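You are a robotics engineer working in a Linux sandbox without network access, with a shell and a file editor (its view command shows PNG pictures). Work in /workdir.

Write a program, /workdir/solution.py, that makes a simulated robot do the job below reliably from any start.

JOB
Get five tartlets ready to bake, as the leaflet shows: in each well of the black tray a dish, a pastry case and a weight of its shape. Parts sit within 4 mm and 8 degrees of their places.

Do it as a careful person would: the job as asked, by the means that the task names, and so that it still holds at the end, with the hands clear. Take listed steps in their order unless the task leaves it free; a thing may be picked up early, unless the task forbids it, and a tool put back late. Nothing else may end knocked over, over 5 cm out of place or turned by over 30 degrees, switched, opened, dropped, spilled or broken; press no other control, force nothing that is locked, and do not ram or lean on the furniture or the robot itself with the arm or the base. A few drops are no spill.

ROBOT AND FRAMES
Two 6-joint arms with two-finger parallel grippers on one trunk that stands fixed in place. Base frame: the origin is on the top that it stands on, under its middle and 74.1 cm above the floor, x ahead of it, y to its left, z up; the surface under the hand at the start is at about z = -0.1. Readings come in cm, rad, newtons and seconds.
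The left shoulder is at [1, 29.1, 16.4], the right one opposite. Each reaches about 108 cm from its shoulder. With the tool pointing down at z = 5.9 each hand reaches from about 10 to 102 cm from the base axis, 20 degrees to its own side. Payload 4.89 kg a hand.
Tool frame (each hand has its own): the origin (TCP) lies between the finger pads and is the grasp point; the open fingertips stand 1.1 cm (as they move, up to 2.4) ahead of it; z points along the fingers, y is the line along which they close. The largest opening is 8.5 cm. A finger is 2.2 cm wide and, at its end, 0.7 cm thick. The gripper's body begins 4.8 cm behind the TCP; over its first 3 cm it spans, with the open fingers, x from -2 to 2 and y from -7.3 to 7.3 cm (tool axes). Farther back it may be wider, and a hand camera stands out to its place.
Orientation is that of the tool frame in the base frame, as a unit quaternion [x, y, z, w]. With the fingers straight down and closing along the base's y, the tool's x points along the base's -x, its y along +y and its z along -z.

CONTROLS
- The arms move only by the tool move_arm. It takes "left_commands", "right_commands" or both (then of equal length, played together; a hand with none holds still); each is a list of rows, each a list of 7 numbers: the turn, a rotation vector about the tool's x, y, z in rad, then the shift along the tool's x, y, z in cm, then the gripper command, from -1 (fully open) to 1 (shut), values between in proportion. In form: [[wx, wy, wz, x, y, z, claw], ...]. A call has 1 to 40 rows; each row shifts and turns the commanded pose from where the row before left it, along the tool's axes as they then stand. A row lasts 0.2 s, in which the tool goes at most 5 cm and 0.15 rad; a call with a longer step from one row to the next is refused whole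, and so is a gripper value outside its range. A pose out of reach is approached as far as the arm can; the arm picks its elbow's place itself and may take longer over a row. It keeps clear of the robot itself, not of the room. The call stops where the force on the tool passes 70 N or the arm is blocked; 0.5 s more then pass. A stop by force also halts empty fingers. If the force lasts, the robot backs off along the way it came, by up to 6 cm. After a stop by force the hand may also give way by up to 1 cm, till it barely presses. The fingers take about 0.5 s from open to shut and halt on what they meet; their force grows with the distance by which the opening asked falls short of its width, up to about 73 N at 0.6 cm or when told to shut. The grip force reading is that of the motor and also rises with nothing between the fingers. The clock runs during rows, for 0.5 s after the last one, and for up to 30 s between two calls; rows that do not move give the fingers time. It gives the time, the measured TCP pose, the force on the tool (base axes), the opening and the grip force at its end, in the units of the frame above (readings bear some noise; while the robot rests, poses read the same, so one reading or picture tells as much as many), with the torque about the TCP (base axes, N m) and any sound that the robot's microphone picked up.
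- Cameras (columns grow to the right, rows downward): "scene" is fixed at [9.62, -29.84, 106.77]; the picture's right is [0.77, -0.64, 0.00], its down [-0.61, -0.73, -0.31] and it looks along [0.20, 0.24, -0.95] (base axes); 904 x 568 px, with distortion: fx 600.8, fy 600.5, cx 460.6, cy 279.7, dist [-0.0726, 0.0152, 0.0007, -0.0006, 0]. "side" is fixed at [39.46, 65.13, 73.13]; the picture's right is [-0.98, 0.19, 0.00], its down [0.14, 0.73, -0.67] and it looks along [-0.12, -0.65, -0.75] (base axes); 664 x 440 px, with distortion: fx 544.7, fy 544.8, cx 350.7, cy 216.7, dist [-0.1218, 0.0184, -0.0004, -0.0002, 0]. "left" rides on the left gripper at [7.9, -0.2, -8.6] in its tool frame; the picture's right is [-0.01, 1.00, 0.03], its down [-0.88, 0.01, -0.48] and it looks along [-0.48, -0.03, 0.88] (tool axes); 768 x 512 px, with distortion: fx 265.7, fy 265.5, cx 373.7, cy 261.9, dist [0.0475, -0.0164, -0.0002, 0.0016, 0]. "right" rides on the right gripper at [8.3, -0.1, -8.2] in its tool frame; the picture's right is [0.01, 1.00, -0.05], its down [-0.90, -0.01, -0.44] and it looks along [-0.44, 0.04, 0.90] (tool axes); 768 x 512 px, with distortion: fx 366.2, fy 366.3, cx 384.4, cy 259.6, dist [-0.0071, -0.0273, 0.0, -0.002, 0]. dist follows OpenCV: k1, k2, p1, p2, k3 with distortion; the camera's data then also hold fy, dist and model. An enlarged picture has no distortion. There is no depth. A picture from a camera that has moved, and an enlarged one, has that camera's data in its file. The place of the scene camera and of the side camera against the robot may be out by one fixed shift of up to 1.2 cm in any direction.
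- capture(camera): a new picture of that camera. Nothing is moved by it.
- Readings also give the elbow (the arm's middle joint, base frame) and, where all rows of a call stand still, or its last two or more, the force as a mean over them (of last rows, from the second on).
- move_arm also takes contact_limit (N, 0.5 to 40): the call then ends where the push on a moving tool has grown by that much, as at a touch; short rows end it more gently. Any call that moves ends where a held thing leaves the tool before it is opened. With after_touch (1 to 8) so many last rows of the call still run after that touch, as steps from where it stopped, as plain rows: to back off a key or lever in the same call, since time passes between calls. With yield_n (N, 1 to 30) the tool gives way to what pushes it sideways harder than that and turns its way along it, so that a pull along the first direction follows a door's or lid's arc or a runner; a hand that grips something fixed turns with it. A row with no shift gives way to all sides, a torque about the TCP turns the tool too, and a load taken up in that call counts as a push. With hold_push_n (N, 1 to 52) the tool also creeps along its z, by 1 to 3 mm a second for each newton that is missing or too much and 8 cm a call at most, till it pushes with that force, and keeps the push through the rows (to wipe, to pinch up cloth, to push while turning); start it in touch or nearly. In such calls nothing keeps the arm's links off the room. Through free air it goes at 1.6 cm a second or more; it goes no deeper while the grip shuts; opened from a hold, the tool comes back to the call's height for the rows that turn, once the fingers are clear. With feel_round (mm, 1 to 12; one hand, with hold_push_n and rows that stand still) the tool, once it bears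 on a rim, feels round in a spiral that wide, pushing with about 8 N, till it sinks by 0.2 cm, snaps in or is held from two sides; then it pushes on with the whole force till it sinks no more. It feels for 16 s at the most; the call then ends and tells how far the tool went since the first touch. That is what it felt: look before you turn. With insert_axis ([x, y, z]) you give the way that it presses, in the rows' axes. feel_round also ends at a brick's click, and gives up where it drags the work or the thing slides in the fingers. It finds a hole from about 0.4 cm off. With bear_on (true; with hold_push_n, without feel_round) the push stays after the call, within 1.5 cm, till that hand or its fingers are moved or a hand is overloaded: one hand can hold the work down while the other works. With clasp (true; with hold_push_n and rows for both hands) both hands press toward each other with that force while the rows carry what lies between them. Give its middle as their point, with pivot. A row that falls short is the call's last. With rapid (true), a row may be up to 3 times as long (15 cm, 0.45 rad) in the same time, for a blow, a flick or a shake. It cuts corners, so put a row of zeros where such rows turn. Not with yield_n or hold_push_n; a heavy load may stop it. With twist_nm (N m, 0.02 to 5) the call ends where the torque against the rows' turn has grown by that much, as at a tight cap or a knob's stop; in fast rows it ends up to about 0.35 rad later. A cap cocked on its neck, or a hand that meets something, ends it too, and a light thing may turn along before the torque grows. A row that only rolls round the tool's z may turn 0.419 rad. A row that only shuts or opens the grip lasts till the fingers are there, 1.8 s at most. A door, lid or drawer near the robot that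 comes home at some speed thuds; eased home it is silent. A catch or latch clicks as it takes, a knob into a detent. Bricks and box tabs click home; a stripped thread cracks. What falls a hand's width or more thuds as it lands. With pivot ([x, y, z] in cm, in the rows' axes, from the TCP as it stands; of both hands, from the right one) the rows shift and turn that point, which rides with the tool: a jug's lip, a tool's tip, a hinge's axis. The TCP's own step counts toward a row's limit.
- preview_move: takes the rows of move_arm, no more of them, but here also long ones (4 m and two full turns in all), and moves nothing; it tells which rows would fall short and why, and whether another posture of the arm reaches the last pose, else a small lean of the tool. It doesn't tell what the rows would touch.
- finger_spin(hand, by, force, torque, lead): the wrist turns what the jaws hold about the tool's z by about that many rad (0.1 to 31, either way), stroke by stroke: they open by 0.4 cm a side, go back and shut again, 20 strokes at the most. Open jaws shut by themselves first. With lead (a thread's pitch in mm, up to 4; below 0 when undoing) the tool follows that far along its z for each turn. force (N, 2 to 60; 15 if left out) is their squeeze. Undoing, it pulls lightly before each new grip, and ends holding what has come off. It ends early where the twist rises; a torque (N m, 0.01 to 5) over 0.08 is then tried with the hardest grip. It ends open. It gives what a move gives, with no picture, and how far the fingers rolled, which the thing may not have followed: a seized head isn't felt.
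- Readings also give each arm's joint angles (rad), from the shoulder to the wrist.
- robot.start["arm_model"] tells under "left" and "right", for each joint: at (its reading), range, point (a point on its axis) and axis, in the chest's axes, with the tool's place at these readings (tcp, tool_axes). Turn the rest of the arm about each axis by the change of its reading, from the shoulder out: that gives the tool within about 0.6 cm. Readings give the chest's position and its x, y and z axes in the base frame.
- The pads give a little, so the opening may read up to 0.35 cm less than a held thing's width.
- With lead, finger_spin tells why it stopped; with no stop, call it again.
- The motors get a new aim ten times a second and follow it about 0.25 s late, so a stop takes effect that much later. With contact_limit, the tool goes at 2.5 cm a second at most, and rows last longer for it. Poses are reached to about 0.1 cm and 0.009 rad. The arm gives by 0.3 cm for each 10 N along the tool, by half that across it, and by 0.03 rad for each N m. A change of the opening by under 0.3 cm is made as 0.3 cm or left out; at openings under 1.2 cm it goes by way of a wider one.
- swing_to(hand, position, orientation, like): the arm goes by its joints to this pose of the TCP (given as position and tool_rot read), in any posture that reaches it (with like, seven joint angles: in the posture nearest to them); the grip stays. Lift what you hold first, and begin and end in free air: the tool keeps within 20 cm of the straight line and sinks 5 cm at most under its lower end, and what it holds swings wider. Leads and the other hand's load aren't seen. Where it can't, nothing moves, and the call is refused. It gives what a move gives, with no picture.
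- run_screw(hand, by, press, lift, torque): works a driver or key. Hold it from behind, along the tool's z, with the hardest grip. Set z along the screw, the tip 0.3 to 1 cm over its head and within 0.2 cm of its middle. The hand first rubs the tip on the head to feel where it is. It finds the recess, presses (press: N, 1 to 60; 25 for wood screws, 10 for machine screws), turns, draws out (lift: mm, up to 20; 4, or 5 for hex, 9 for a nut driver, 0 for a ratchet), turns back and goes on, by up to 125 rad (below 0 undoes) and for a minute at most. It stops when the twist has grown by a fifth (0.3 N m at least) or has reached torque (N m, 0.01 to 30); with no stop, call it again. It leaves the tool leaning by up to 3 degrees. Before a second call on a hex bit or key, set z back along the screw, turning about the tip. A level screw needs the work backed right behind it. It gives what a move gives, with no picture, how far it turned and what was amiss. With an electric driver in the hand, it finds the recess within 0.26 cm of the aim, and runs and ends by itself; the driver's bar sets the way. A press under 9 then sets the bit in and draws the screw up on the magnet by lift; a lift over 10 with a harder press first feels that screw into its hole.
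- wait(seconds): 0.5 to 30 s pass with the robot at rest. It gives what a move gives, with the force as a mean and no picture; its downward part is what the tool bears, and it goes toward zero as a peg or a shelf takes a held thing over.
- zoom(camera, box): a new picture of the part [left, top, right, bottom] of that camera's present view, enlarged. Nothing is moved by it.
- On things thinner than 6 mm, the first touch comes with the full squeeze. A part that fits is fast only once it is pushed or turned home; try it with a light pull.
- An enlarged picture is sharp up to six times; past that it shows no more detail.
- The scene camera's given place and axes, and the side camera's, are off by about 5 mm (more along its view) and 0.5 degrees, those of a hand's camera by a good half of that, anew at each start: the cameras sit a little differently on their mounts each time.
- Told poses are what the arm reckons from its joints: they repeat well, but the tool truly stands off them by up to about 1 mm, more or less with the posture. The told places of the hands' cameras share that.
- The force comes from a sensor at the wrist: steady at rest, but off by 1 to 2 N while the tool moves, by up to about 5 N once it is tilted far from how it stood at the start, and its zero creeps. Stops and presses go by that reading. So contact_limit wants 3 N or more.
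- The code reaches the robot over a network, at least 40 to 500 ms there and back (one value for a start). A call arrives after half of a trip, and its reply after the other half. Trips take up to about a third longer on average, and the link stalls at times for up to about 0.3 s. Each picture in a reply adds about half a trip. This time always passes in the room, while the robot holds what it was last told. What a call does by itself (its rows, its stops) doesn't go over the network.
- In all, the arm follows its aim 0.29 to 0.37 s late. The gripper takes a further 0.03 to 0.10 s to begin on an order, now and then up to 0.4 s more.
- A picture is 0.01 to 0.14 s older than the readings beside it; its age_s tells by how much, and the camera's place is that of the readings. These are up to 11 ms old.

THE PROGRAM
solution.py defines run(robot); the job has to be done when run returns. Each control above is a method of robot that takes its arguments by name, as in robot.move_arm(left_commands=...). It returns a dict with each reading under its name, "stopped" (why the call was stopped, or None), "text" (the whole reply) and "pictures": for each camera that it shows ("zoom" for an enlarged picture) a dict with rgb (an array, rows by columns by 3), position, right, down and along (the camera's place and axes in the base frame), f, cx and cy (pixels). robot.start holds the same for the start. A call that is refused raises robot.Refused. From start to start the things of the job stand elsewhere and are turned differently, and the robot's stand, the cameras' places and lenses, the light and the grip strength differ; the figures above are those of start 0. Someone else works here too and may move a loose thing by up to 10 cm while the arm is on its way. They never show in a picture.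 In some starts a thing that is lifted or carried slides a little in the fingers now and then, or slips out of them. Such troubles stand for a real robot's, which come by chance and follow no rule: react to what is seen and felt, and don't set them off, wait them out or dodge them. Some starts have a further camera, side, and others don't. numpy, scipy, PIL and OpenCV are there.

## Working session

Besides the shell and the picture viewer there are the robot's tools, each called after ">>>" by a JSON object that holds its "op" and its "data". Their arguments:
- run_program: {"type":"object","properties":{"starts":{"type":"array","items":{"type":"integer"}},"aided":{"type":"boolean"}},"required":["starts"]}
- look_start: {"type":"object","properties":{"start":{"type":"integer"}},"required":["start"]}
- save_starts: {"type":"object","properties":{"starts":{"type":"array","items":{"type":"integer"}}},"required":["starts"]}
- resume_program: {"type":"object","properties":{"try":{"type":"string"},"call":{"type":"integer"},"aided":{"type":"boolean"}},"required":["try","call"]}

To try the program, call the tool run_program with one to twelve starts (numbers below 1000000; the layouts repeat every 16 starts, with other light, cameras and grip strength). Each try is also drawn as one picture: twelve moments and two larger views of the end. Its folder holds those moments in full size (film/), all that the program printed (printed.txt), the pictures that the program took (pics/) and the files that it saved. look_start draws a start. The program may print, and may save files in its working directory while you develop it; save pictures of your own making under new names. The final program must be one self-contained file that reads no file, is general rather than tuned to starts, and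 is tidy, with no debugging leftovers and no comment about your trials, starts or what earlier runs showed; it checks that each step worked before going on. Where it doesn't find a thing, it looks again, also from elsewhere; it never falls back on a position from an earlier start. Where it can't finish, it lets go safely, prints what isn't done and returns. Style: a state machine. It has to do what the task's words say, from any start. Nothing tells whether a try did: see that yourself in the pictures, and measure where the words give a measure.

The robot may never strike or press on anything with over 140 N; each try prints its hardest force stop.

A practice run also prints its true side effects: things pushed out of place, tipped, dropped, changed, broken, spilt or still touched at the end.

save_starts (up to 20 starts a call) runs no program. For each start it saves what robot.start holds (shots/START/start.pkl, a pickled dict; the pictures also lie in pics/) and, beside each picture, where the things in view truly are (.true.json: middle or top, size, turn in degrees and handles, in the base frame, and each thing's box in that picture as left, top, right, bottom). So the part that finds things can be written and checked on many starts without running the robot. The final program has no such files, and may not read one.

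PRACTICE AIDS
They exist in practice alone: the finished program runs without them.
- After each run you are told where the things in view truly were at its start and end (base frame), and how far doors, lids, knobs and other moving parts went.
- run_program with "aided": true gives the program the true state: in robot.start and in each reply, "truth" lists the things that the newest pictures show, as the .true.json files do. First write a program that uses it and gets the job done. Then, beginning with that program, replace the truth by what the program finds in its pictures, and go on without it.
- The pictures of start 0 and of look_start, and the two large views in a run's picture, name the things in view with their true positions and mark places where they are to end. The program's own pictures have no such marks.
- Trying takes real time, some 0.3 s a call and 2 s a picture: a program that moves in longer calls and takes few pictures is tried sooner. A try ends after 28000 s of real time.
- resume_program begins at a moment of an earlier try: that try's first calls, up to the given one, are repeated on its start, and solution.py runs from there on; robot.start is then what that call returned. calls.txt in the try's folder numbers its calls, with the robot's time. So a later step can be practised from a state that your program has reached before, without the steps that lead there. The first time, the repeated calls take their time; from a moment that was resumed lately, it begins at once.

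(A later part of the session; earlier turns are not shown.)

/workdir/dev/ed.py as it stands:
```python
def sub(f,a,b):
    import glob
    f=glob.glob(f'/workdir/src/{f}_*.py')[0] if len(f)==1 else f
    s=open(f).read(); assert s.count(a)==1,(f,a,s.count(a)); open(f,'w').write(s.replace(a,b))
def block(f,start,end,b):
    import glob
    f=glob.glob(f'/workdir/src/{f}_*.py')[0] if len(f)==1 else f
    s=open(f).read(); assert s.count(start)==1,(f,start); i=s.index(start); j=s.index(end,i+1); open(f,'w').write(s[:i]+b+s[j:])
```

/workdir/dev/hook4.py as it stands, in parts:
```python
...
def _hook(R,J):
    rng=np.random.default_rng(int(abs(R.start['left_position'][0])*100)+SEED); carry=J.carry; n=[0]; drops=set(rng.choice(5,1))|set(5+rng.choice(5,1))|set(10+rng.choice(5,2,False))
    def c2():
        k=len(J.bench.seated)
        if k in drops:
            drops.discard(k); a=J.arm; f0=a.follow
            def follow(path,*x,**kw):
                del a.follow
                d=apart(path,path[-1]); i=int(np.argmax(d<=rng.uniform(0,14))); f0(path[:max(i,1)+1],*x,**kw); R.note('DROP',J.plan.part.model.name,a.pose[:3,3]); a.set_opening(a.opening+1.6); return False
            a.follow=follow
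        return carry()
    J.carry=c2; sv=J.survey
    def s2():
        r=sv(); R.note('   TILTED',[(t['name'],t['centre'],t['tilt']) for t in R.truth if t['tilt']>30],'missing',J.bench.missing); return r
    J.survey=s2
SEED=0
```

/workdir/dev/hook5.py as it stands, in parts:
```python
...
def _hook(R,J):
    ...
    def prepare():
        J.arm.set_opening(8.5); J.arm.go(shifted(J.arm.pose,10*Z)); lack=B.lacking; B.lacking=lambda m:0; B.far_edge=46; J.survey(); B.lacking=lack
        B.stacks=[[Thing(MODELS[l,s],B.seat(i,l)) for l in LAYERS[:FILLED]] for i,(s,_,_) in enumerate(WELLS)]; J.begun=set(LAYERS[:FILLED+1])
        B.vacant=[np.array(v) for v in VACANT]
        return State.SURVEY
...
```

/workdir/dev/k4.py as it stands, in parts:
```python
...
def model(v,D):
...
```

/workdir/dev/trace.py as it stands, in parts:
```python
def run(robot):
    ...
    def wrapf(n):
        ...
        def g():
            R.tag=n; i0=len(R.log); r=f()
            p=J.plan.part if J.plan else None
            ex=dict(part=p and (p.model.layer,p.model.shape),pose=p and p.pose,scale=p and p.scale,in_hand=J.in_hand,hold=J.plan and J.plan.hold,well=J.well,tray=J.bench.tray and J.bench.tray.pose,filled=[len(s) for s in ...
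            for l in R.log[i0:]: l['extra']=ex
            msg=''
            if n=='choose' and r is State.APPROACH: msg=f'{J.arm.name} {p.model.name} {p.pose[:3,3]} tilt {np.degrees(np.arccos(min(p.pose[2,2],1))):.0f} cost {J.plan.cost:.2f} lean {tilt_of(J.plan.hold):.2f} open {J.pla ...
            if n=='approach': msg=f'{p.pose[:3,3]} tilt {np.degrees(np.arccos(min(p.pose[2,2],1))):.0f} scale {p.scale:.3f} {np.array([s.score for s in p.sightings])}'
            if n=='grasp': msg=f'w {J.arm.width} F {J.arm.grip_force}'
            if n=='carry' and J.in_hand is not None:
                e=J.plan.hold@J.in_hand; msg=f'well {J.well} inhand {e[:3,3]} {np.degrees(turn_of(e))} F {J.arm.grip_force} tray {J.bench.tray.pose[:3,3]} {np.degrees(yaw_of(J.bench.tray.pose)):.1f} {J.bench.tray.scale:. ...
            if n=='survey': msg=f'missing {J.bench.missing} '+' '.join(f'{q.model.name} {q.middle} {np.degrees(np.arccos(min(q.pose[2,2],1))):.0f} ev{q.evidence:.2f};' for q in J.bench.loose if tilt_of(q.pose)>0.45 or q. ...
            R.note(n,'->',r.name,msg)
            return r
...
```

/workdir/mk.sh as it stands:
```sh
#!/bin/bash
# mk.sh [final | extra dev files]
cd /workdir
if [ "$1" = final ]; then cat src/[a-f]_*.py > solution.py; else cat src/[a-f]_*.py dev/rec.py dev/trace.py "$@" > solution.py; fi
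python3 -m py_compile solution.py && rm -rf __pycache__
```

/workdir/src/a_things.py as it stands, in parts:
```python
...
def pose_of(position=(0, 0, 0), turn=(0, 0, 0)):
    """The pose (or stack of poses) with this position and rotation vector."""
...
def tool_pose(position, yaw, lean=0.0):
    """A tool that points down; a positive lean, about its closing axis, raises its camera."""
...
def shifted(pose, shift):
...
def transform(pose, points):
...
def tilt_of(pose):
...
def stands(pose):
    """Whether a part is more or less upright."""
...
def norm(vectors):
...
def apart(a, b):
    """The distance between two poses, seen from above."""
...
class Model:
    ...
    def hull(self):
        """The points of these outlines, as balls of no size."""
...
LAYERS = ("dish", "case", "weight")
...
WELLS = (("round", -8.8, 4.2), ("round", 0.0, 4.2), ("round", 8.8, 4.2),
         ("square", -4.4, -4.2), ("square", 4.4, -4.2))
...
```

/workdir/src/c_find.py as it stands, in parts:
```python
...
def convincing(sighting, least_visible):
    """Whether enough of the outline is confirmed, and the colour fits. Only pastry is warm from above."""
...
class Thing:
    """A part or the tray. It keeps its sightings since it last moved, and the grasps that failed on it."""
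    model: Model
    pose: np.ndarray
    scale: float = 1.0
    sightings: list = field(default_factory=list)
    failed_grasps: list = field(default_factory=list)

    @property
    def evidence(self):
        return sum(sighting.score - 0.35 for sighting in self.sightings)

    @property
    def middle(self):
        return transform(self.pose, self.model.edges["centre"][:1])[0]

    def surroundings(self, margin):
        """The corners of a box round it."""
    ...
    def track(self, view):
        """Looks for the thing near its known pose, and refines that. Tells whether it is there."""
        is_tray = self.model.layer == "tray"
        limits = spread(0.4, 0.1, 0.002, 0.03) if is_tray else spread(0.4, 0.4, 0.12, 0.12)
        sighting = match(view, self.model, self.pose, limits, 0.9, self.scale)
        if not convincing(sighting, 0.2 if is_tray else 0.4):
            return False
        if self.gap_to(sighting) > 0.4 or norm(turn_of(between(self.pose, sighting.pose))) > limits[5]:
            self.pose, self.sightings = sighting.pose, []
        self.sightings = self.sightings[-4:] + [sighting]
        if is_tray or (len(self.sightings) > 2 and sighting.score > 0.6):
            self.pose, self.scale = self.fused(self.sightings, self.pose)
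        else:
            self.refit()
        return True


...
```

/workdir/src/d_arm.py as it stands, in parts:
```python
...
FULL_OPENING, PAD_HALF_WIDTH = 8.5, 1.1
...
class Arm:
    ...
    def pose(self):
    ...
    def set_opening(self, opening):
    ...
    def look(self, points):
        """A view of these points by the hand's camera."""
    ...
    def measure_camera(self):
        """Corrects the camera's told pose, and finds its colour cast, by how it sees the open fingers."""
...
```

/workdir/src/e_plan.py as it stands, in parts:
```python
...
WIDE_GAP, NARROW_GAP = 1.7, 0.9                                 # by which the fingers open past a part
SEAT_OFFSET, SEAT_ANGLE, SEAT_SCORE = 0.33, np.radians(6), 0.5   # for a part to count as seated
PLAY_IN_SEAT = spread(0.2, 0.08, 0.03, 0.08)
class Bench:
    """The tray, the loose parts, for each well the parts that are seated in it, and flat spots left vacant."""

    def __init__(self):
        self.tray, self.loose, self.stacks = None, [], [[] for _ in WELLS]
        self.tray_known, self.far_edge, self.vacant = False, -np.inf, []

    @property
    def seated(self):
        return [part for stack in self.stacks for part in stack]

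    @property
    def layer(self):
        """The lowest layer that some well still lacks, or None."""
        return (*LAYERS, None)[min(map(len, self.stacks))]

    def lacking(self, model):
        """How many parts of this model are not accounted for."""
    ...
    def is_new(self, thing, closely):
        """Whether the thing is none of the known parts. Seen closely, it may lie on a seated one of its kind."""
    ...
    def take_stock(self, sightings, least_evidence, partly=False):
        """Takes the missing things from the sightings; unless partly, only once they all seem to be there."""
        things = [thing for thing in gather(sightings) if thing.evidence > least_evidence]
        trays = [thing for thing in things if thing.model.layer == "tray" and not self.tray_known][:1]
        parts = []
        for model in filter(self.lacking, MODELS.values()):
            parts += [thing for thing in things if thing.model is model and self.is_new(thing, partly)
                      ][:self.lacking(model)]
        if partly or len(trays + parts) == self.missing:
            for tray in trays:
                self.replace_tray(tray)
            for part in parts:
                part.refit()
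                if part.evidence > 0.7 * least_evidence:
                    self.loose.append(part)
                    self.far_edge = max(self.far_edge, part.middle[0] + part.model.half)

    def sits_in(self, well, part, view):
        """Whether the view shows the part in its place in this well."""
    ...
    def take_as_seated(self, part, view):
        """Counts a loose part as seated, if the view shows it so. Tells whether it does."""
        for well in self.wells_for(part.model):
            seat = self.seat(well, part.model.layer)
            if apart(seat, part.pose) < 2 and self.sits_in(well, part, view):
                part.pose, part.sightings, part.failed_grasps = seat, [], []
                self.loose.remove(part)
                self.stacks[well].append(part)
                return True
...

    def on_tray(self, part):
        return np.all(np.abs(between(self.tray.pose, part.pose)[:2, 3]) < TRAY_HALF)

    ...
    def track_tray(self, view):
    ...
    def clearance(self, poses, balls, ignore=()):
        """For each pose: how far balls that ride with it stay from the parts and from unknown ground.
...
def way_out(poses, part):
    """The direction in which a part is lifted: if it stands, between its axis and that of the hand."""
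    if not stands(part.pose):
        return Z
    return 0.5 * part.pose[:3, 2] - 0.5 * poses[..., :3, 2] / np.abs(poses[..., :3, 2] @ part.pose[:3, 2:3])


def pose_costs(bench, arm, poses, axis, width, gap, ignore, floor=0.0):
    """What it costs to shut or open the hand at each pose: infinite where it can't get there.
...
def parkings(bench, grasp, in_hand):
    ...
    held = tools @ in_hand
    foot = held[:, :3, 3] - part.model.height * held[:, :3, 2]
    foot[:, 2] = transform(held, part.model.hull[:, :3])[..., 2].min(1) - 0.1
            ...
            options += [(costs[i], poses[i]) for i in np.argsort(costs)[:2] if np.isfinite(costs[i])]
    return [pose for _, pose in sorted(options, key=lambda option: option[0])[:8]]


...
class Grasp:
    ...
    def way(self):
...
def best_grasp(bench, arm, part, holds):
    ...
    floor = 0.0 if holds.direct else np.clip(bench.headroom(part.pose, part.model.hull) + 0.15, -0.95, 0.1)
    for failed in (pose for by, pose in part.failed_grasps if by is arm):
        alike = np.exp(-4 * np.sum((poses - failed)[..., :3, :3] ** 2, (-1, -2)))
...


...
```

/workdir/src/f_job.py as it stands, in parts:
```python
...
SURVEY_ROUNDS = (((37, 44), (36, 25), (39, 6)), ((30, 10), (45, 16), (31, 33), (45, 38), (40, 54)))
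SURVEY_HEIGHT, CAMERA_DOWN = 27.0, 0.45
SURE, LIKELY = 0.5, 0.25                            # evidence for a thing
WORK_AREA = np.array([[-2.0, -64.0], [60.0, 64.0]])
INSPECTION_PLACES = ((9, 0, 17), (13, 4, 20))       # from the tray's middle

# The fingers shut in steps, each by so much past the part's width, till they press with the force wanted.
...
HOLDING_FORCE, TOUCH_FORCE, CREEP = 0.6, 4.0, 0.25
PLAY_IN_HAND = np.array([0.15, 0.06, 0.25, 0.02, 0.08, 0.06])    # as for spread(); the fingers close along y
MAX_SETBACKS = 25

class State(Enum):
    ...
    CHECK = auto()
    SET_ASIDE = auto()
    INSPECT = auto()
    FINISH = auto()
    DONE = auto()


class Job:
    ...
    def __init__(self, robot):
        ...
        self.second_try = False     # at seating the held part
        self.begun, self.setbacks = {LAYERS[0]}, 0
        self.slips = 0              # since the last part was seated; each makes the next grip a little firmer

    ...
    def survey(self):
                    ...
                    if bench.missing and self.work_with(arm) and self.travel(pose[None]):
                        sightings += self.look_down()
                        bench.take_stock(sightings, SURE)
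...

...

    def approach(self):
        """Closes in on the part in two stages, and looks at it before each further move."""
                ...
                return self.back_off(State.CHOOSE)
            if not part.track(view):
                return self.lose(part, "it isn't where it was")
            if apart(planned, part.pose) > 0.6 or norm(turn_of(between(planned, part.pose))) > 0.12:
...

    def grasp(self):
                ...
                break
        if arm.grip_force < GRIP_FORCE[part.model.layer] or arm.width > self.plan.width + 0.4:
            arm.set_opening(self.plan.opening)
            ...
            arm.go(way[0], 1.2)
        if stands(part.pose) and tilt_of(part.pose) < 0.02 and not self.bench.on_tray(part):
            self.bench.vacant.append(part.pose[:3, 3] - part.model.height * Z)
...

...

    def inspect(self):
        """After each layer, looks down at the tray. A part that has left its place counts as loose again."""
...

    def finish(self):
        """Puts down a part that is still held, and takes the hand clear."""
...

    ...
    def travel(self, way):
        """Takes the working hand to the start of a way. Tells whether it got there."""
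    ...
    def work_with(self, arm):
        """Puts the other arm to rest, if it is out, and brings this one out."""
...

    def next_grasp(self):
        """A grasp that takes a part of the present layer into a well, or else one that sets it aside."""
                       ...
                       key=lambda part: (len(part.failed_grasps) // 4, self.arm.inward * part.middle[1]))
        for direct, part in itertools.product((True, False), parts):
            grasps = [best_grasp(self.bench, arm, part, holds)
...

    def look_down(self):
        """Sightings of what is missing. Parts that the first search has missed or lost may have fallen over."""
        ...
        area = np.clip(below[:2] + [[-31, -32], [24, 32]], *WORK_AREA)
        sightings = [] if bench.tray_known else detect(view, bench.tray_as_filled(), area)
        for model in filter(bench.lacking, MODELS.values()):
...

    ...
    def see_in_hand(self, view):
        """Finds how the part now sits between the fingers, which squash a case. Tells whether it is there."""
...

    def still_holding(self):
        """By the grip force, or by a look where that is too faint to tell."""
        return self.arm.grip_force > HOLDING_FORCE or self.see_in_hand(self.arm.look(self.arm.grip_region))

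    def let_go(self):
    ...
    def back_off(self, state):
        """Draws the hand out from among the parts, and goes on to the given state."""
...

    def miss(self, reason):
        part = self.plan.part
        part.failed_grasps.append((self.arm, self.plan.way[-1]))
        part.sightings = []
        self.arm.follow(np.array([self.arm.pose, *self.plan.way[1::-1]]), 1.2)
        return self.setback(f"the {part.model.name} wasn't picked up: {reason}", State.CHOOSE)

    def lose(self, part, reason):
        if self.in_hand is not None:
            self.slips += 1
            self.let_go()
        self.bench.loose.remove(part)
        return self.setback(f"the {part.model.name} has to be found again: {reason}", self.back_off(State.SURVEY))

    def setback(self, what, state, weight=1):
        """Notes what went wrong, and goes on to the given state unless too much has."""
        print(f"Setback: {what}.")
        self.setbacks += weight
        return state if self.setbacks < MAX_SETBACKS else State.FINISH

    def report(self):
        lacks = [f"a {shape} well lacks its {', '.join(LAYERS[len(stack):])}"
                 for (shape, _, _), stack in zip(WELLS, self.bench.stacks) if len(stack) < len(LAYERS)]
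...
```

View /workdir/dev/a.png

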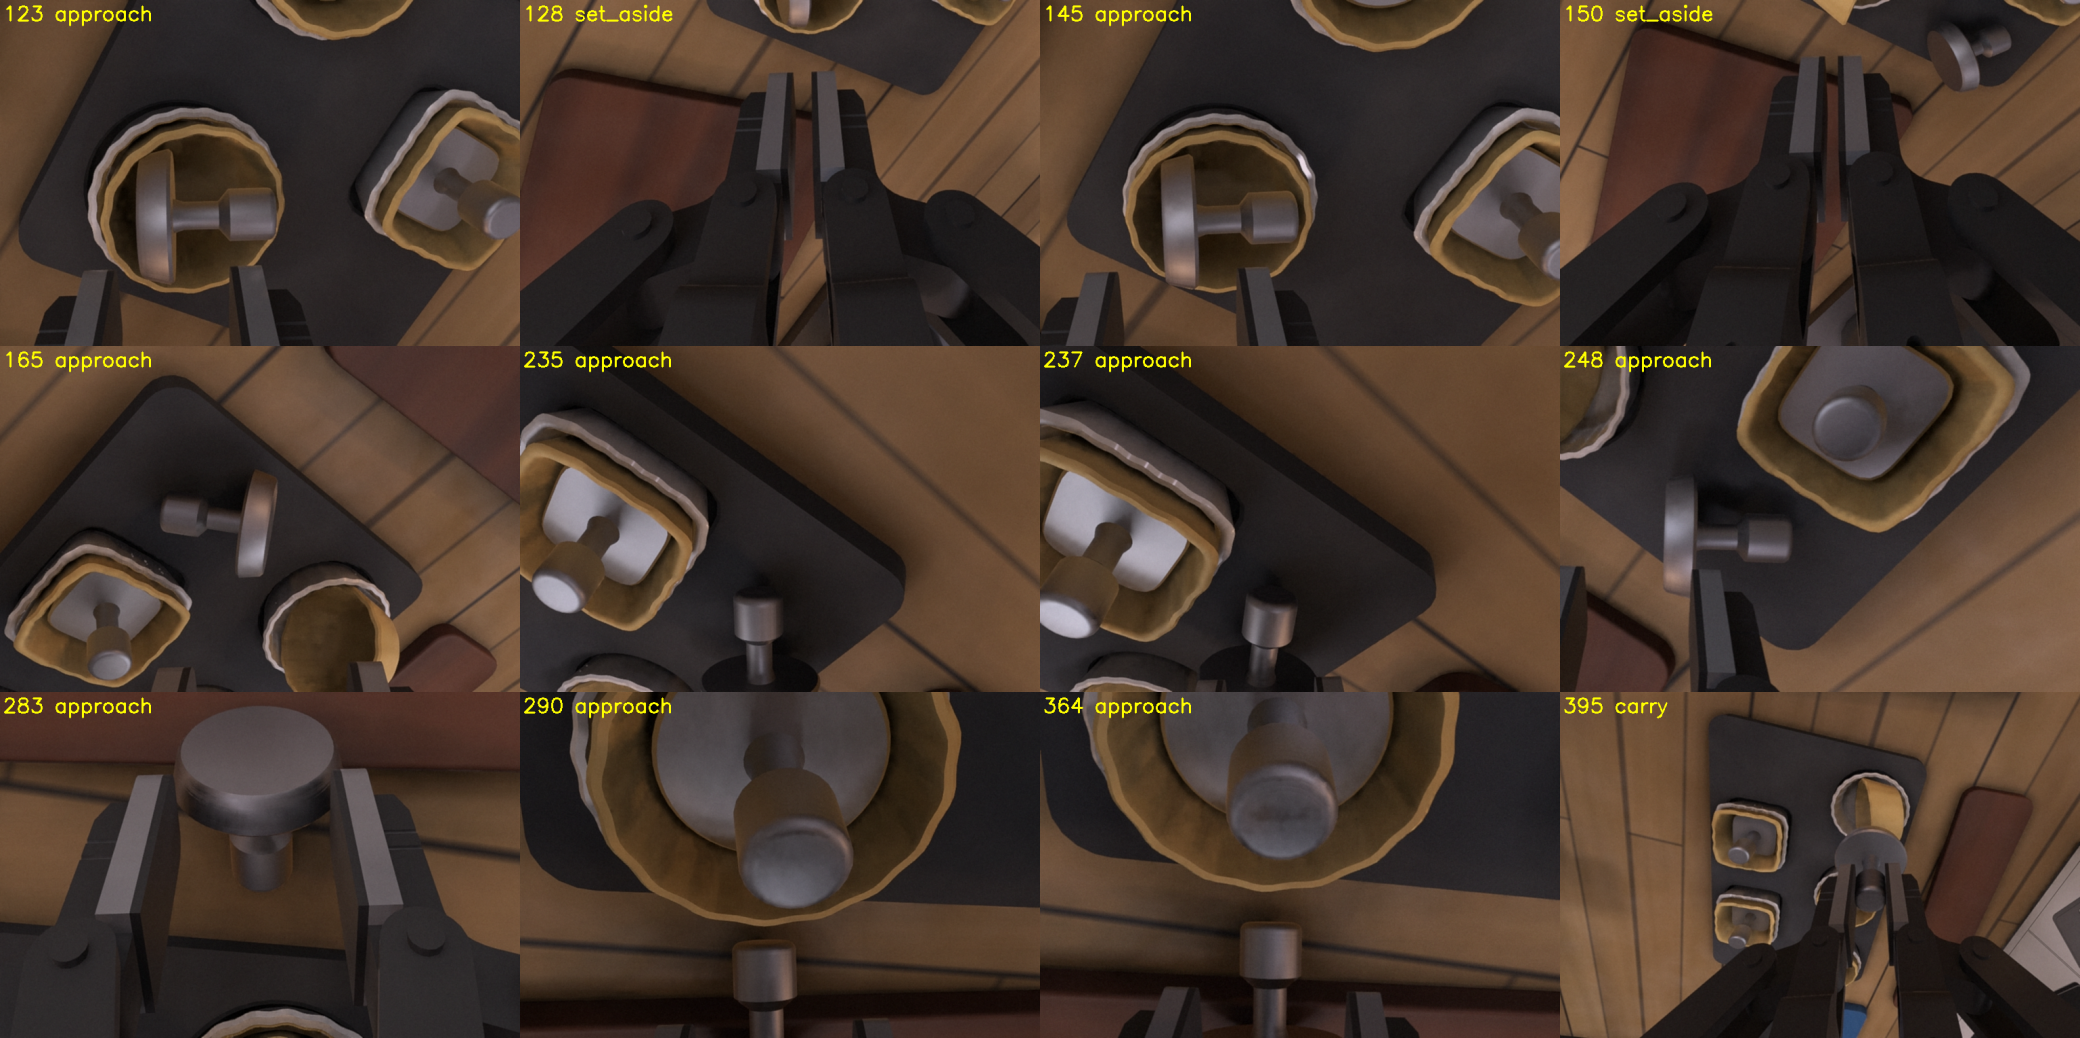

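```bash
cd /workdir/dev && export OMP_NUM_THREADS=1 OPENBLAS_NUM_THREADS=1 && grep -l "isn't where" ../runs/*/notes.txt | tr '\n' ' '; python3 - <<'E'
from ed import *
# failed grasps live on the bench
sub('c','''    """A part or the tray. It keeps its sightings since it last moved, and the grasps that failed on it."""''','''    """A part or the tray, with its sightings since it last moved."""''')
sub('c','''    failed_grasps: list = field(default_factory=list)
''','')
sub('c','convincing(sighting, 0.2 if is_tray else 0.4)','convincing(sighting, 0.2 if is_tray else 0.4 if stands(self.pose) else 0.8)')
block('e','    """The tray, the loose parts, for each','    @property\n    def seated','''    """What is known of the things on the table."""

    def __init__(self):
        self.tray, self.tray_known = None, False
        self.loose = []
        self.stacks = [[] for _ in WELLS]       # the parts that are seated in each well
        self.far_edge = -np.inf                 # of the part that stands farthest ahead
        self.vacant = []                        # flat spots from which a cup has been taken
        self.failed_grasps = []                 # as (arm, tool pose)

''')
sub('e','part.pose, part.sightings, part.failed_grasps = seat, [], []','part.pose, part.sightings = seat, []')
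sub('e','''    def on_tray(self, part):''','''    def loose_near(self, pose, distance):
        return [part for part in self.loose if apart(part.pose, pose) < distance]

    def failures_on(self, part):
        return [(arm, pose) for arm, pose in self.failed_grasps if apart(part.pose, pose) < 4]

    def on_tray(self, part):''')
sub('e','for by, pose in part.failed_grasps if','for by, pose in bench.failures_on(part) if')
sub('e','''    """The direction in which a part is lifted: if it stands, between its axis and that of the hand."""
    if not stands(part.pose):
        return Z
''','''    """The direction in which a part is lifted: along the hand, or if it stands, between that and its axis."""
    if not stands(part.pose):
        return -poses[..., :3, 2]
''')
block('e','    foot = held[:, :3, 3]','    return [pose for _, pose in sorted(options','''    foot = held[:, :3, 3] - 0.7 * part.model.height * held[:, :3, 2]
    foot[:, 2] = transform(held, part.model.hull[:, :3])[..., 2].min(1) - 0.1
    options = []
    for spot in bench.vacant:
        room = min(bench.clearance(pose_of(spot), np.array([[0, 0, 1, part.model.half]]), [part]), 10)
        if room > 1:
            poses = shifted(tools, spot - foot)
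            costs = (pose_costs(bench, grasp.arm, poses, Z, grasp.width, NARROW_GAP, [part])
                     - 8 * held[:, 2, 2] - 0.15 * room + 0.01 * apart(poses, grasp.arm.pose))
            options += [(costs[i], poses[i]) for i in np.argsort(costs)[:2] if np.isfinite(costs[i])]
''')
sub('e','''            parts += [thing for thing in things if thing.model is model and self.is_new(thing, partly)
                      ][:self.lacking(model)]
''','''            new = [thing for thing in things if thing.model is model and self.is_new(thing, partly)]
            parts += new[:self.lacking(model)]
''')
# the job
sub('f','''INSPECTION_PLACES = ((9, 0, 17), (13, 4, 20))       # from the tray's middle
''','''SEARCH_PLACES = ((9, -8, 19), (15, 0, 19), (9, 8, 19))      # from where a part was lost
SEARCH_RANGE = 13.0
INSPECTION_PLACES = ((9, 0, 17), (13, 4, 20))               # from the tray's middle
''')
sub('f','MAX_SETBACKS = 25','MAX_SETBACKS = 50')
sub('f','''    SET_ASIDE = auto()
''','''    SET_ASIDE = auto()
    SEARCH = auto()
''')
sub('f','''        self.begun, self.setbacks = {LAYERS[0]}, 0
''','''        self.lost = None            # the part that was last lost sight of
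        self.cleared = {LAYERS[0]}  # the layers that the tray has been seen ready for since then
        self.setbacks = 0
''')
block('f','''                        sightings += self.look_down()''','''    def approach(self):''','''                        below = (arm.pose @ arm.mount)[:2, 3]
                        sightings += self.look_down(below + SURVEY_PICTURE, np.clip(below + SURVEY_AREA, *WORK_AREA))
                        bench.take_stock(sightings, SURE)
            bench.take_stock(sightings, least_evidence, partly=True)
            if not bench.missing:
                return State.CHOOSE
        return self.setback("some things are nowhere to be seen", State.CHOOSE, weight=10)

    def choose(self):
        """Picks the next part of the present layer, and the arm and the grasp for it."""
        bench = self.bench
        if not bench.tray_known:
            return State.SURVEY
        if self.in_hand is not None:
            return State.CARRY
        if bench.layer not in self.cleared:
            return State.INSPECT
        if bench.layer is None:
            return State.FINISH
        parts = [part for part in bench.loose if part.model.layer == bench.layer]
        if not parts:
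            return State.SURVEY
        grasp = self.next_grasp(parts)
        if grasp is None:
            return self.lose(parts[0], "no hand can get at it", also_within=8, weight=4)
        self.plan = grasp
        if self.work_with(grasp.arm):
            self.arm.set_opening(grasp.opening)
            if self.travel(grasp.way):
                return State.APPROACH
        bench.failed_grasps.append((grasp.arm, grasp.way[-1]))
        return self.setback(f"the {grasp.part.model.name} needs another grasp", State.CHOOSE, weight=0.5)

''')
sub('f','''SURVEY_HEIGHT, CAMERA_DOWN = 27.0, 0.45
''','''SURVEY_HEIGHT, CAMERA_DOWN = 27.0, 0.45
SURVEY_PICTURE, SURVEY_AREA = np.array([[-29, -20], [19, 20]]), np.array([[-31, -32], [24, 32]])    # from the camera
''')
sub('f','''            if not part.track(view):
''','''            if not part.track(view) and stands(part.pose):
''')
sub('f','''        if stands(part.pose) and tilt_of(part.pose) < 0.02 and not self.bench.on_tray(part):''','''        if part.model.layer != "weight" and part.pose[2, 2] > 0.9998 and not self.bench.on_tray(part):''')
block('f','    def inspect(self):','    def finish(self):','''    def search(self):
        """Looks closely round the spot where a part was lost. The survey is for what isn't there."""
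        spot, sightings = self.lost.middle, []
        area = spot[:2] + [[-SEARCH_RANGE], [SEARCH_RANGE]]
        for offset in SEARCH_PLACES:
            if self.travel(tool_pose(np.add((np.clip(spot[0], 22, 36), spot[1], 0), offset), 0.0, CAMERA_DOWN)[None]):
                sightings += self.look_down(area, area)
        self.bench.take_stock(sightings, SURE, partly=True)
        return State.SURVEY if self.bench.missing else State.CHOOSE

    def inspect(self):
        """After each layer and each mishap, looks at the tray. A part that has left its place is loose again."""
        bench, arm = self.bench, self.arm
        doubtful = [well for well, stack in enumerate(bench.stacks) if stack and not bench.loose_near(stack[0].pose, 5)]
        arm.set_opening(FULL_OPENING)
        for offset in INSPECTION_PLACES:
            if doubtful:
                self.travel(tool_pose(bench.tray.pose[:3, 3] + offset, 0.0, CAMERA_DOWN)[None])
                view = arm.look(bench.tray.surroundings(1))
                if not bench.track_tray(view):
                    return self.setback("the tray isn't where it was", State.SURVEY)
                doubtful = [well for well in doubtful if not bench.sits_in(well, bench.stacks[well][-1], view)]
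        self.cleared.add(bench.layer)
        bench.loose += [bench.stacks[well].pop() for well in doubtful]
        return self.setback("a part seems to have left its place", State.CHOOSE) if doubtful else State.CHOOSE

''')
block('f','    def next_grasp(self):','        for direct, part in','''    def next_grasp(self, parts):
        """A grasp that takes one of the parts into a well, or else one that sets it aside."""
        parts = sorted(parts, key=lambda part: (len(self.bench.failures_on(part)) // 4,
                                                self.arm.inward * part.middle[1]))
''')
block('f','    def look_down(self):','        sightings = [] if bench.tray_known','''    def look_down(self, frame, area):
        """Sightings of what is missing in the area. Parts that weren't found at first may have fallen over."""
        arm, bench = self.arm, self.bench
        if self.in_hand is None:
            arm.set_opening(FULL_OPENING)
            if len(arm.camera_measures) < 3:
                arm.measure_camera()
        view = arm.look(np.array(list(itertools.product(*frame.T, (0,)))))
''')
block('f','    def miss(self, reason):','    def setback(self','''    def miss(self, reason):
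        """Draws the hand back from a part that it failed to pick up. One that lies may have rolled."""
        part = self.plan.part
        self.bench.failed_grasps.append((self.arm, self.plan.way[-1]))
        self.arm.follow(np.array([self.arm.pose, *self.plan.way[1::-1]]), 1.2)
        if not stands(part.pose):
            return self.lose(part, reason)
        part.sightings = []
        return self.setback(f"the {part.model.name} wasn't picked up: {reason}", State.CHOOSE)

    def lose(self, part, reason, also_within=0, weight=1):
        """Forgets where a part is, and also the loose parts near it, and goes on to search there."""
        if self.in_hand is not None:
            self.slips += 1
            self.let_go()
        for forgotten in {part, *self.bench.loose_near(part.pose, also_within)}:
            self.bench.loose.remove(forgotten)
        self.lost, self.cleared = part, set()
        return self.setback(f"the {part.model.name} has to be found again: {reason}", self.back_off(State.SEARCH),
                            weight)

''')
sub('trace.py',"if n=='survey':","if n in('survey','search'):")
sub('hook5.py',"J.begun=","J.cleared=")
E
sed -i "s/J.carry=c2; sv=J.survey/J.carry=c2; sv=J.search/; s/J.survey=s2/J.search=s2/" hook4.py; cd ..; grep -n "begun\|part.failed" src/*; ./mk.sh dev/hook5.py
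```

```text
../runs/008_start12/notes.txt ../runs/009_start12/notes.txt ../runs/009_start36/notes.txt ../runs/011_start50/notes.txt ../runs/011_start51/notes.txt ../runs/012_start54/notes.txt ../runs/012_start58/notes.txt ../runs/013_start73/notes.txt ../runs/014_start59/notes.txt ../runs/014_start61/notes.txt ../runs/014_start62/notes.txt ../runs/014_start63/notes.txt ../runs/014_start80/notes.txt ../runs/020_start61/notes.txt ../runs/022_start55/notes.txt 
```

>>> {"op": "resume_program", "data": {"try": "012_start55", "call": 266, "aided": true}}

```text
start 55: the program ran to its end; ended at 777 s after 192 calls; force stops 0; side effects: none; picture: runs/023_start55/film.png
truly, at the start (base frame, cm): tartlet tray middle [27.4, 1.1, -0.4], turned -90.0 degrees; round tartlet dish middle [37.5, 28.9, 1.0], turned 105.0 degrees; round pastry case middle [19.3, 43.1, 1.2], turned -69.0 degrees; round pastry weight middle [41.2, 11.3, 1.9], turned -56.0 degrees; round tartlet dish middle [21.8, -38.9, 1.0], turned -179.0 degrees; round pastry case middle [32.4, -26.7, 1.2], turned 92.0 degrees; round pastry weight middle [43.8, -1.0, 1.9], turned 117.0 degrees; round tartlet dish middle [20.1, 22.6, 0.6], turned -22.0 degrees; round pastry case middle [14.2, -22.3, 0.2], turned -91.0 degrees; round pastry weight middle [44.2, -14.2, 1.9], turned 123.0 degrees; square tartlet dish middle [31.6, 41.4, 1.0], turned -100.0 degrees; square pastry case middle [34.3, -38.7, 1.2], turned -129.0 degrees; square pastry weight middle [39.7, 4.7, 1.9], turned -98.0 degrees; square tartlet dish middle [26.0, 31.6, 1.0], turned 4.0 degrees; square pastry case middle [21.7, -13.8, 0.8], turned 125.0 degrees; square pastry weight middle [41.3, -9.7, 1.9], turned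 -95.0 degrees
truly, at the end (base frame, cm): tartlet tray middle [27.4, 1.1, -0.4], turned -90.0 degrees; round tartlet dish middle [31.4, 9.9, 0.4], turned 109.0 degrees; round pastry case middle [31.3, 9.8, 1.0], turned -60.0 degrees; round pastry weight middle [31.2, 9.8, 2.1], turned -14.0 degrees; round tartlet dish middle [31.7, -7.8, 0.4], turned -134.0 degrees; round pastry case middle [31.6, -7.7, 1.0], turned 92.0 degrees; round pastry weight middle [31.6, 1.2, 2.1], turned 112.0 degrees; round tartlet dish middle [31.6, 1.1, 0.4], turned -5.0 degrees; round pastry case middle [31.6, 1.2, 1.0], turned -89.0 degrees; round pastry weight middle [31.7, -7.6, 2.1], turned 123.0 degrees; square tartlet dish middle [23.1, 5.4, 0.4], turned -90.0 degrees; square pastry case middle [23.3, -3.3, 1.0], turned -89.0 degrees; square pastry weight middle [23.3, 5.6, 2.1], turned -89.0 degrees; square tartlet dish middle [23.2, -3.4, 0.4], turned 0.0 degrees; square pastry case middle [23.2, 5.5, 1.0], turned 91.0 degrees; square pastry weight middle [23.4, -3.2, 2.1], turned -89.0 degrees
Setback: the round weight has to be found again: it slipped out of the fingers.
Setback: the round weight has to be found again: it was set down.
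All five tartlets are ready to bake.
```

```bash
cd /workdir && tail -52 runs/023_start55/notes.txt | cut -c1-190; grep -h -B3 "isn't where" runs/014_start{59,62,80}/notes.txt | cut -c1-150
```

```text
[92 t=610] inspect -> CHOOSE 
[95 t=616] choose -> APPROACH left round weight [43.88 -0.91  3.75] tilt 0 cost 0.00 lean 0.00 open 3.2
[98 t=619] approach -> GRASP [43.86 -0.9   3.74] tilt 0 scale 1.006 [0.85 0.86 0.89 0.84 0.83]
[101 t=627] grasp -> CARRY w 1.48 F 36.8
[104 t=630]    HELD round weight 0.65 0.73 [0.03 0.01 0.07] [ 0.2 -0.9 -0. ]
[104 t=630] carry -> PLACE well 1 inhand [0.03 0.01 0.07] [ 0.18 -0.88 -0.  ] F 37.1 tray [27.44  1.13  0.08] -89.8 1.004 [[0.78 0.75]]
[108 t=639] place -> CHECK 
[109 t=639]    SEAT round weight 0.82 0.90 [-0.02  0.01 -0.08] [ 0.3 -0.5 -0. ]
[109 t=639] check -> CHOOSE 
[112 t=644] choose -> APPROACH left square weight [41.31 -9.6   3.88] tilt 0 cost 0.05 lean 0.00 open 3.2
[115 t=647] approach -> GRASP [41.27 -9.63  3.7 ] tilt 0 scale 1.006 [0.77 0.82 0.83 0.8 ]
[118 t=654] grasp -> CARRY w 1.48 F 35.6
[121 t=658]    HELD square weight 0.73 0.72 [ 0.11 -0.   -0.02] [ 0.1  3.8 -0. ]
[121 t=658] carry -> PLACE well 4 inhand [ 0.11 -0.   -0.02] [ 0.08  3.82 -0.03] F 35.5 tray [27.42  1.15  0.15] -89.7 1.001 [[0.84 0.64]]
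[125 t=667] place -> CHECK 
[126 t=667]    SEAT square weight 0.77 0.89 [-0.07  0.08 -0.  ] [ 0.2  0.1 -0.4]
[126 t=667] check -> CHOOSE 
[129 t=673] choose -> APPROACH left round weight [ 44.3  -14.19   3.81] tilt 0 cost 0.00 lean 0.00 open 3.2
[132 t=675] approach -> GRASP [ 44.25 -14.16   3.8 ] tilt 0 scale 1.007 [0.7  0.79 0.85 0.86 0.84]
[135 t=683] grasp -> CARRY w 1.44 F 36.1
[138 t=686]    HELD round weight 0.60 0.73 [ 0.01  0.   -0.05] [-0.  -0.2  0. ]
[138 t=686] carry -> PLACE well 2 inhand [ 0.01  0.   -0.05] [-0.   -0.16  0.  ] F 35.5 tray [27.41  1.15  0.16] -89.7 1.000 [[0.83 0.59]]
[142 t=695] place -> CHECK 
[143 t=695]    SEAT round weight 0.83 0.89 [-0.14  0.02  0.01] [ 0.1 -0.2  0. ]
[143 t=695] check -> CHOOSE 
[145 t=705] choose -> APPROACH left round weight [29.58  8.72  2.61] tilt 77 cost 7.86 lean 1.57 open 2.6
[148 t=707] approach -> GRASP [29.59  8.64  2.8 ] tilt 77 scale 0.998 [0.51 0.65 0.66 0.79 0.81]
[150 t=713] STOP stopped in row 1 (left hand): the held thing left the tool; the commanded pose is now the measured one
[152 t=716] grasp -> SET_ASIDE w 0.0 F 71.5
[157 t=732] SETBACK the round weight has to be found again: it was set down
[157 t=732] set_aside -> SEARCH 
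[167 t=743] search -> SURVEY missing 1 
[176 t=755] survey -> CHOOSE missing 0 round weight [31.23  9.77  0.33] 0 ev0.88;
[176 t=755] choose -> INSPECT 
[179 t=759]    SEAT round weight 0.76 1.00 [-0.02  0.01 -0.08] [-0.1 -0.1 -0. ]
[179 t=759]    SEAT round weight 0.70 0.98 [-0.03  0.1  -0.07] [-0.2  0.1  0. ]
[179 t=759]    SEAT square weight 0.80 0.92 [-0.05  0.07 -0.05] [ 0.7 -0.3  0.7]
[179 t=759]    SEAT square weight 0.64 0.92 [-0.05  0.15 -0.07] [ 0.3  0.1 -1.8]
[179 t=759] inspect -> CHOOSE 
[182 t=765] choose -> APPROACH left round weight [31.23  9.77  3.25] tilt 0 cost 1.98 lean 0.00 open 3.2
[183 t=765]    SEAT round weight 0.85 0.89 [ 0.1  -0.31 -0.09] [-0.1 -0.4  0. ]
[183 t=765] approach -> CHOOSE [31.57  9.97  4.02] tilt 0 scale 0.999 []
[183 t=765] choose -> INSPECT 
[187 t=770]    SEAT round weight 0.81 1.00 [ 0.11 -0.33 -0.06] [-0.2 -0.3 -0. ]
[187 t=770]    SEAT round weight 0.77 1.00 [-0.03 -0.01 -0.08] [-0.1 -0.1  0. ]
[187 t=770]    SEAT round weight 0.70 0.98 [-0.03  0.09 -0.07] [-0.3  0.   0. ]
[187 t=770]    SEAT square weight 0.79 0.92 [-0.08  0.05 -0.05] [ 0.6 -0.4  0.8]
[187 t=770]    SEAT square weight 0.64 0.93 [-0.06  0.13 -0.06] [ 0.3  0.2 -1.7]
[190 t=773]    SEAT round weight 0.79 1.00 [ 0.12 -0.3  -0.05] [-0.3 -0.2 -0. ]
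[190 t=773] inspect -> CHOOSE 
[190 t=773] choose -> FINISH 
[192 t=776] finish -> DONE 
[103 t=218]    SEAT square dish 0.80 1.00 [0.05 0.   0.02] [-0.1  0.   0.2]
[103 t=218] check -> CHOOSE 
[106 t=224] choose -> APPROACH left round dish [ 33.28 -14.4    2.35] tilt 0 cost 0.00 lean 0.00 open 7.6
[110 t=231] SETBACK the round dish has to be found again: it isn't where it was
--
[139 t=273]    SEAT square case 0.70 1.00 [0.15 0.03 0.03] [0.2 0.3 1.2]
[139 t=273] check -> CHOOSE 
[142 t=278] choose -> APPROACH right round case [ 27.22 -25.99   3.33] tilt 0 cost 0.14 lean 0.00 open 7.1
[146 t=284] SETBACK the round case has to be found again: it isn't where it was
--
[177 t=280]    SEAT square case 0.73 1.00 [0.01 0.01 0.01] [-0.8 -0.1 -0.2]
[177 t=280] check -> CHOOSE 
[180 t=286] choose -> APPROACH right round case [ 37.95 -42.6    3.53] tilt 0 cost 0.00 lean 0.00 open 7.1
[184 t=290] SETBACK the round case has to be found again: it isn't where it was
```

```bash
cd /workdir/dev && cat > s0.py <<'E'
import glob,re,sys,numpy as np,collections
D=collections.defaultdict(list)
for p in sys.argv[1:]:
  for f in sorted(glob.glob(f'../runs/{p}/notes.txt')):
    buf=[]
    for x in open(f):
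        if 'SEAT' in x:
            w=x.split('SEAT')[1].split(); n=list(map(float,re.findall(r'-?\d+\.\d*',x.split('SEAT')[1]))); buf.append((w[0]+' '+w[1],n))
        elif '->' in x:
            st=x.split('] ')[1].split()[0]
            for k,n in buf: D[st,k].append((n[0],np.hypot(n[2],n[3]),np.linalg.norm(n[5:8])))
            buf=[]
np.set_printoptions(precision=2,suppress=True,linewidth=200)
for k in sorted(D):
    a=np.array(D[k]); print(k,len(a),'score',np.sort(a[:,0])[:3],'off',np.median(a[:,1]).round(2),np.sort(a[:,1])[-5:],'ang',np.sort(a[:,2])[-3:])
E
python3 s0.py '012*' '014*' '020*'
```

```text
('check', 'round case') 60 score [0.7  0.71 0.72] off 0.05 [0.13 0.13 0.13 0.13 0.14] ang [1.32 1.48 1.49]
('check', 'round dish') 60 score [0.7  0.7  0.71] off 0.08 [0.14 0.14 0.15 0.21 0.22] ang [0.85 0.98 1.32]
('check', 'round weight') 57 score [0.76 0.79 0.79] off 0.08 [0.15 0.16 0.16 0.17 0.19] ang [1.17 1.17 1.26]
('check', 'square case') 40 score [0.59 0.62 0.65] off 0.07 [0.15 0.15 0.16 0.17 0.18] ang [1.25 1.3  1.37]
('check', 'square dish') 40 score [0.67 0.68 0.69] off 0.08 [0.13 0.13 0.16 0.16 0.22] ang [1.14 1.32 1.4 ]
('check', 'square weight') 38 score [0.66 0.69 0.7 ] off 0.08 [0.14 0.15 0.19 0.2  0.25] ang [1.58 1.59 2.28]
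('inspect', 'round case') 60 score [0.54 0.55 0.55] off 0.08 [0.17 0.18 0.18 0.2  0.22] ang [1.3  1.32 1.51]
('inspect', 'round dish') 60 score [0.7  0.75 0.75] off 0.08 [0.14 0.15 0.15 0.15 0.17] ang [0.92 0.95 1.04]
('inspect', 'round weight') 57 score [0.6  0.6  0.61] off 0.08 [0.15 0.15 0.16 0.17 0.17] ang [1.5  1.55 1.6 ]
('inspect', 'square case') 40 score [0.54 0.67 0.67] off 0.08 [0.18 0.18 0.23 0.23 0.23] ang [2.03 3.13 3.3 ]
('inspect', 'square dish') 40 score [0.67 0.68 0.69] off 0.09 [0.12 0.13 0.14 0.14 0.15] ang [1.02 1.02 1.24]
('inspect', 'square weight') 38 score [0.52 0.54 0.54] off 0.07 [0.15 0.2  0.22 0.24 0.24] ang [2.72 2.72 3.45]
```

```bash
cd /workdir/dev && python3 - <<'E'
from ed import *
sub('e','SEAT_OFFSET, SEAT_ANGLE, SEAT_SCORE = 0.33, np.radians(6), 0.5   #','SEAT_OFFSET, SEAT_ANGLE, SEAT_SCORE = 0.3, np.radians(6), 0.5   #')
sub('f',' or arm.width > self.plan.width + 0.4:',' or not self.width_fits():')
sub('f','''    def still_holding(self):
        """By the grip force, or by a look where that is too faint to tell."""
        return self.arm.grip_force > HOLDING_FORCE or self.see_in_hand(self.arm.look(self.arm.grip_region))
''','''    def width_fits(self):
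        return -0.6 < self.arm.width - self.plan.width < 0.4

    def still_holding(self):
        """By the opening and the grip force, or by a look where that is too faint to tell."""
        arm = self.arm
        return self.width_fits() and (arm.grip_force > HOLDING_FORCE or self.see_in_hand(arm.look(arm.grip_region)))
''')
E
python3 - <<'E'
import glob,re,numpy as np
W={'round dish':5.9,'square dish':5.5,'round case':5.4,'square case':5.0,'round weight':1.5,'square weight':1.5}; D={k:[] for k in W}
for f in glob.glob('../runs/02[01]*/notes.txt'):
    for x in open(f):
        if 'choose -> APPROACH' in x: k=' '.join(x.split()[6:8])
        if 'approach -> GRASP' in x: s=float(x.split('scale')[1].split()[0])
        if 'grasp -> CARRY' in x: D[k].append(float(x.split(' w ')[1].split()[0])-W[k]*s)
for k in D: print(k,len(D[k]),np.round([min(D[k]),np.median(D[k]),max(D[k])],2))
E
cd ..; ./mk.sh dev/hook4.py
```

```text
round dish 31 [-0.2  -0.11 -0.03]
square dish 17 [-0.06 -0.03  0.03]
round case 21 [-0.5  -0.34 -0.28]
square case 17 [-0.5  -0.38 -0.26]
round weight 25 [-0.39 -0.02  0.  ]
square weight 17 [-0.04 -0.02 -0.  ]
```

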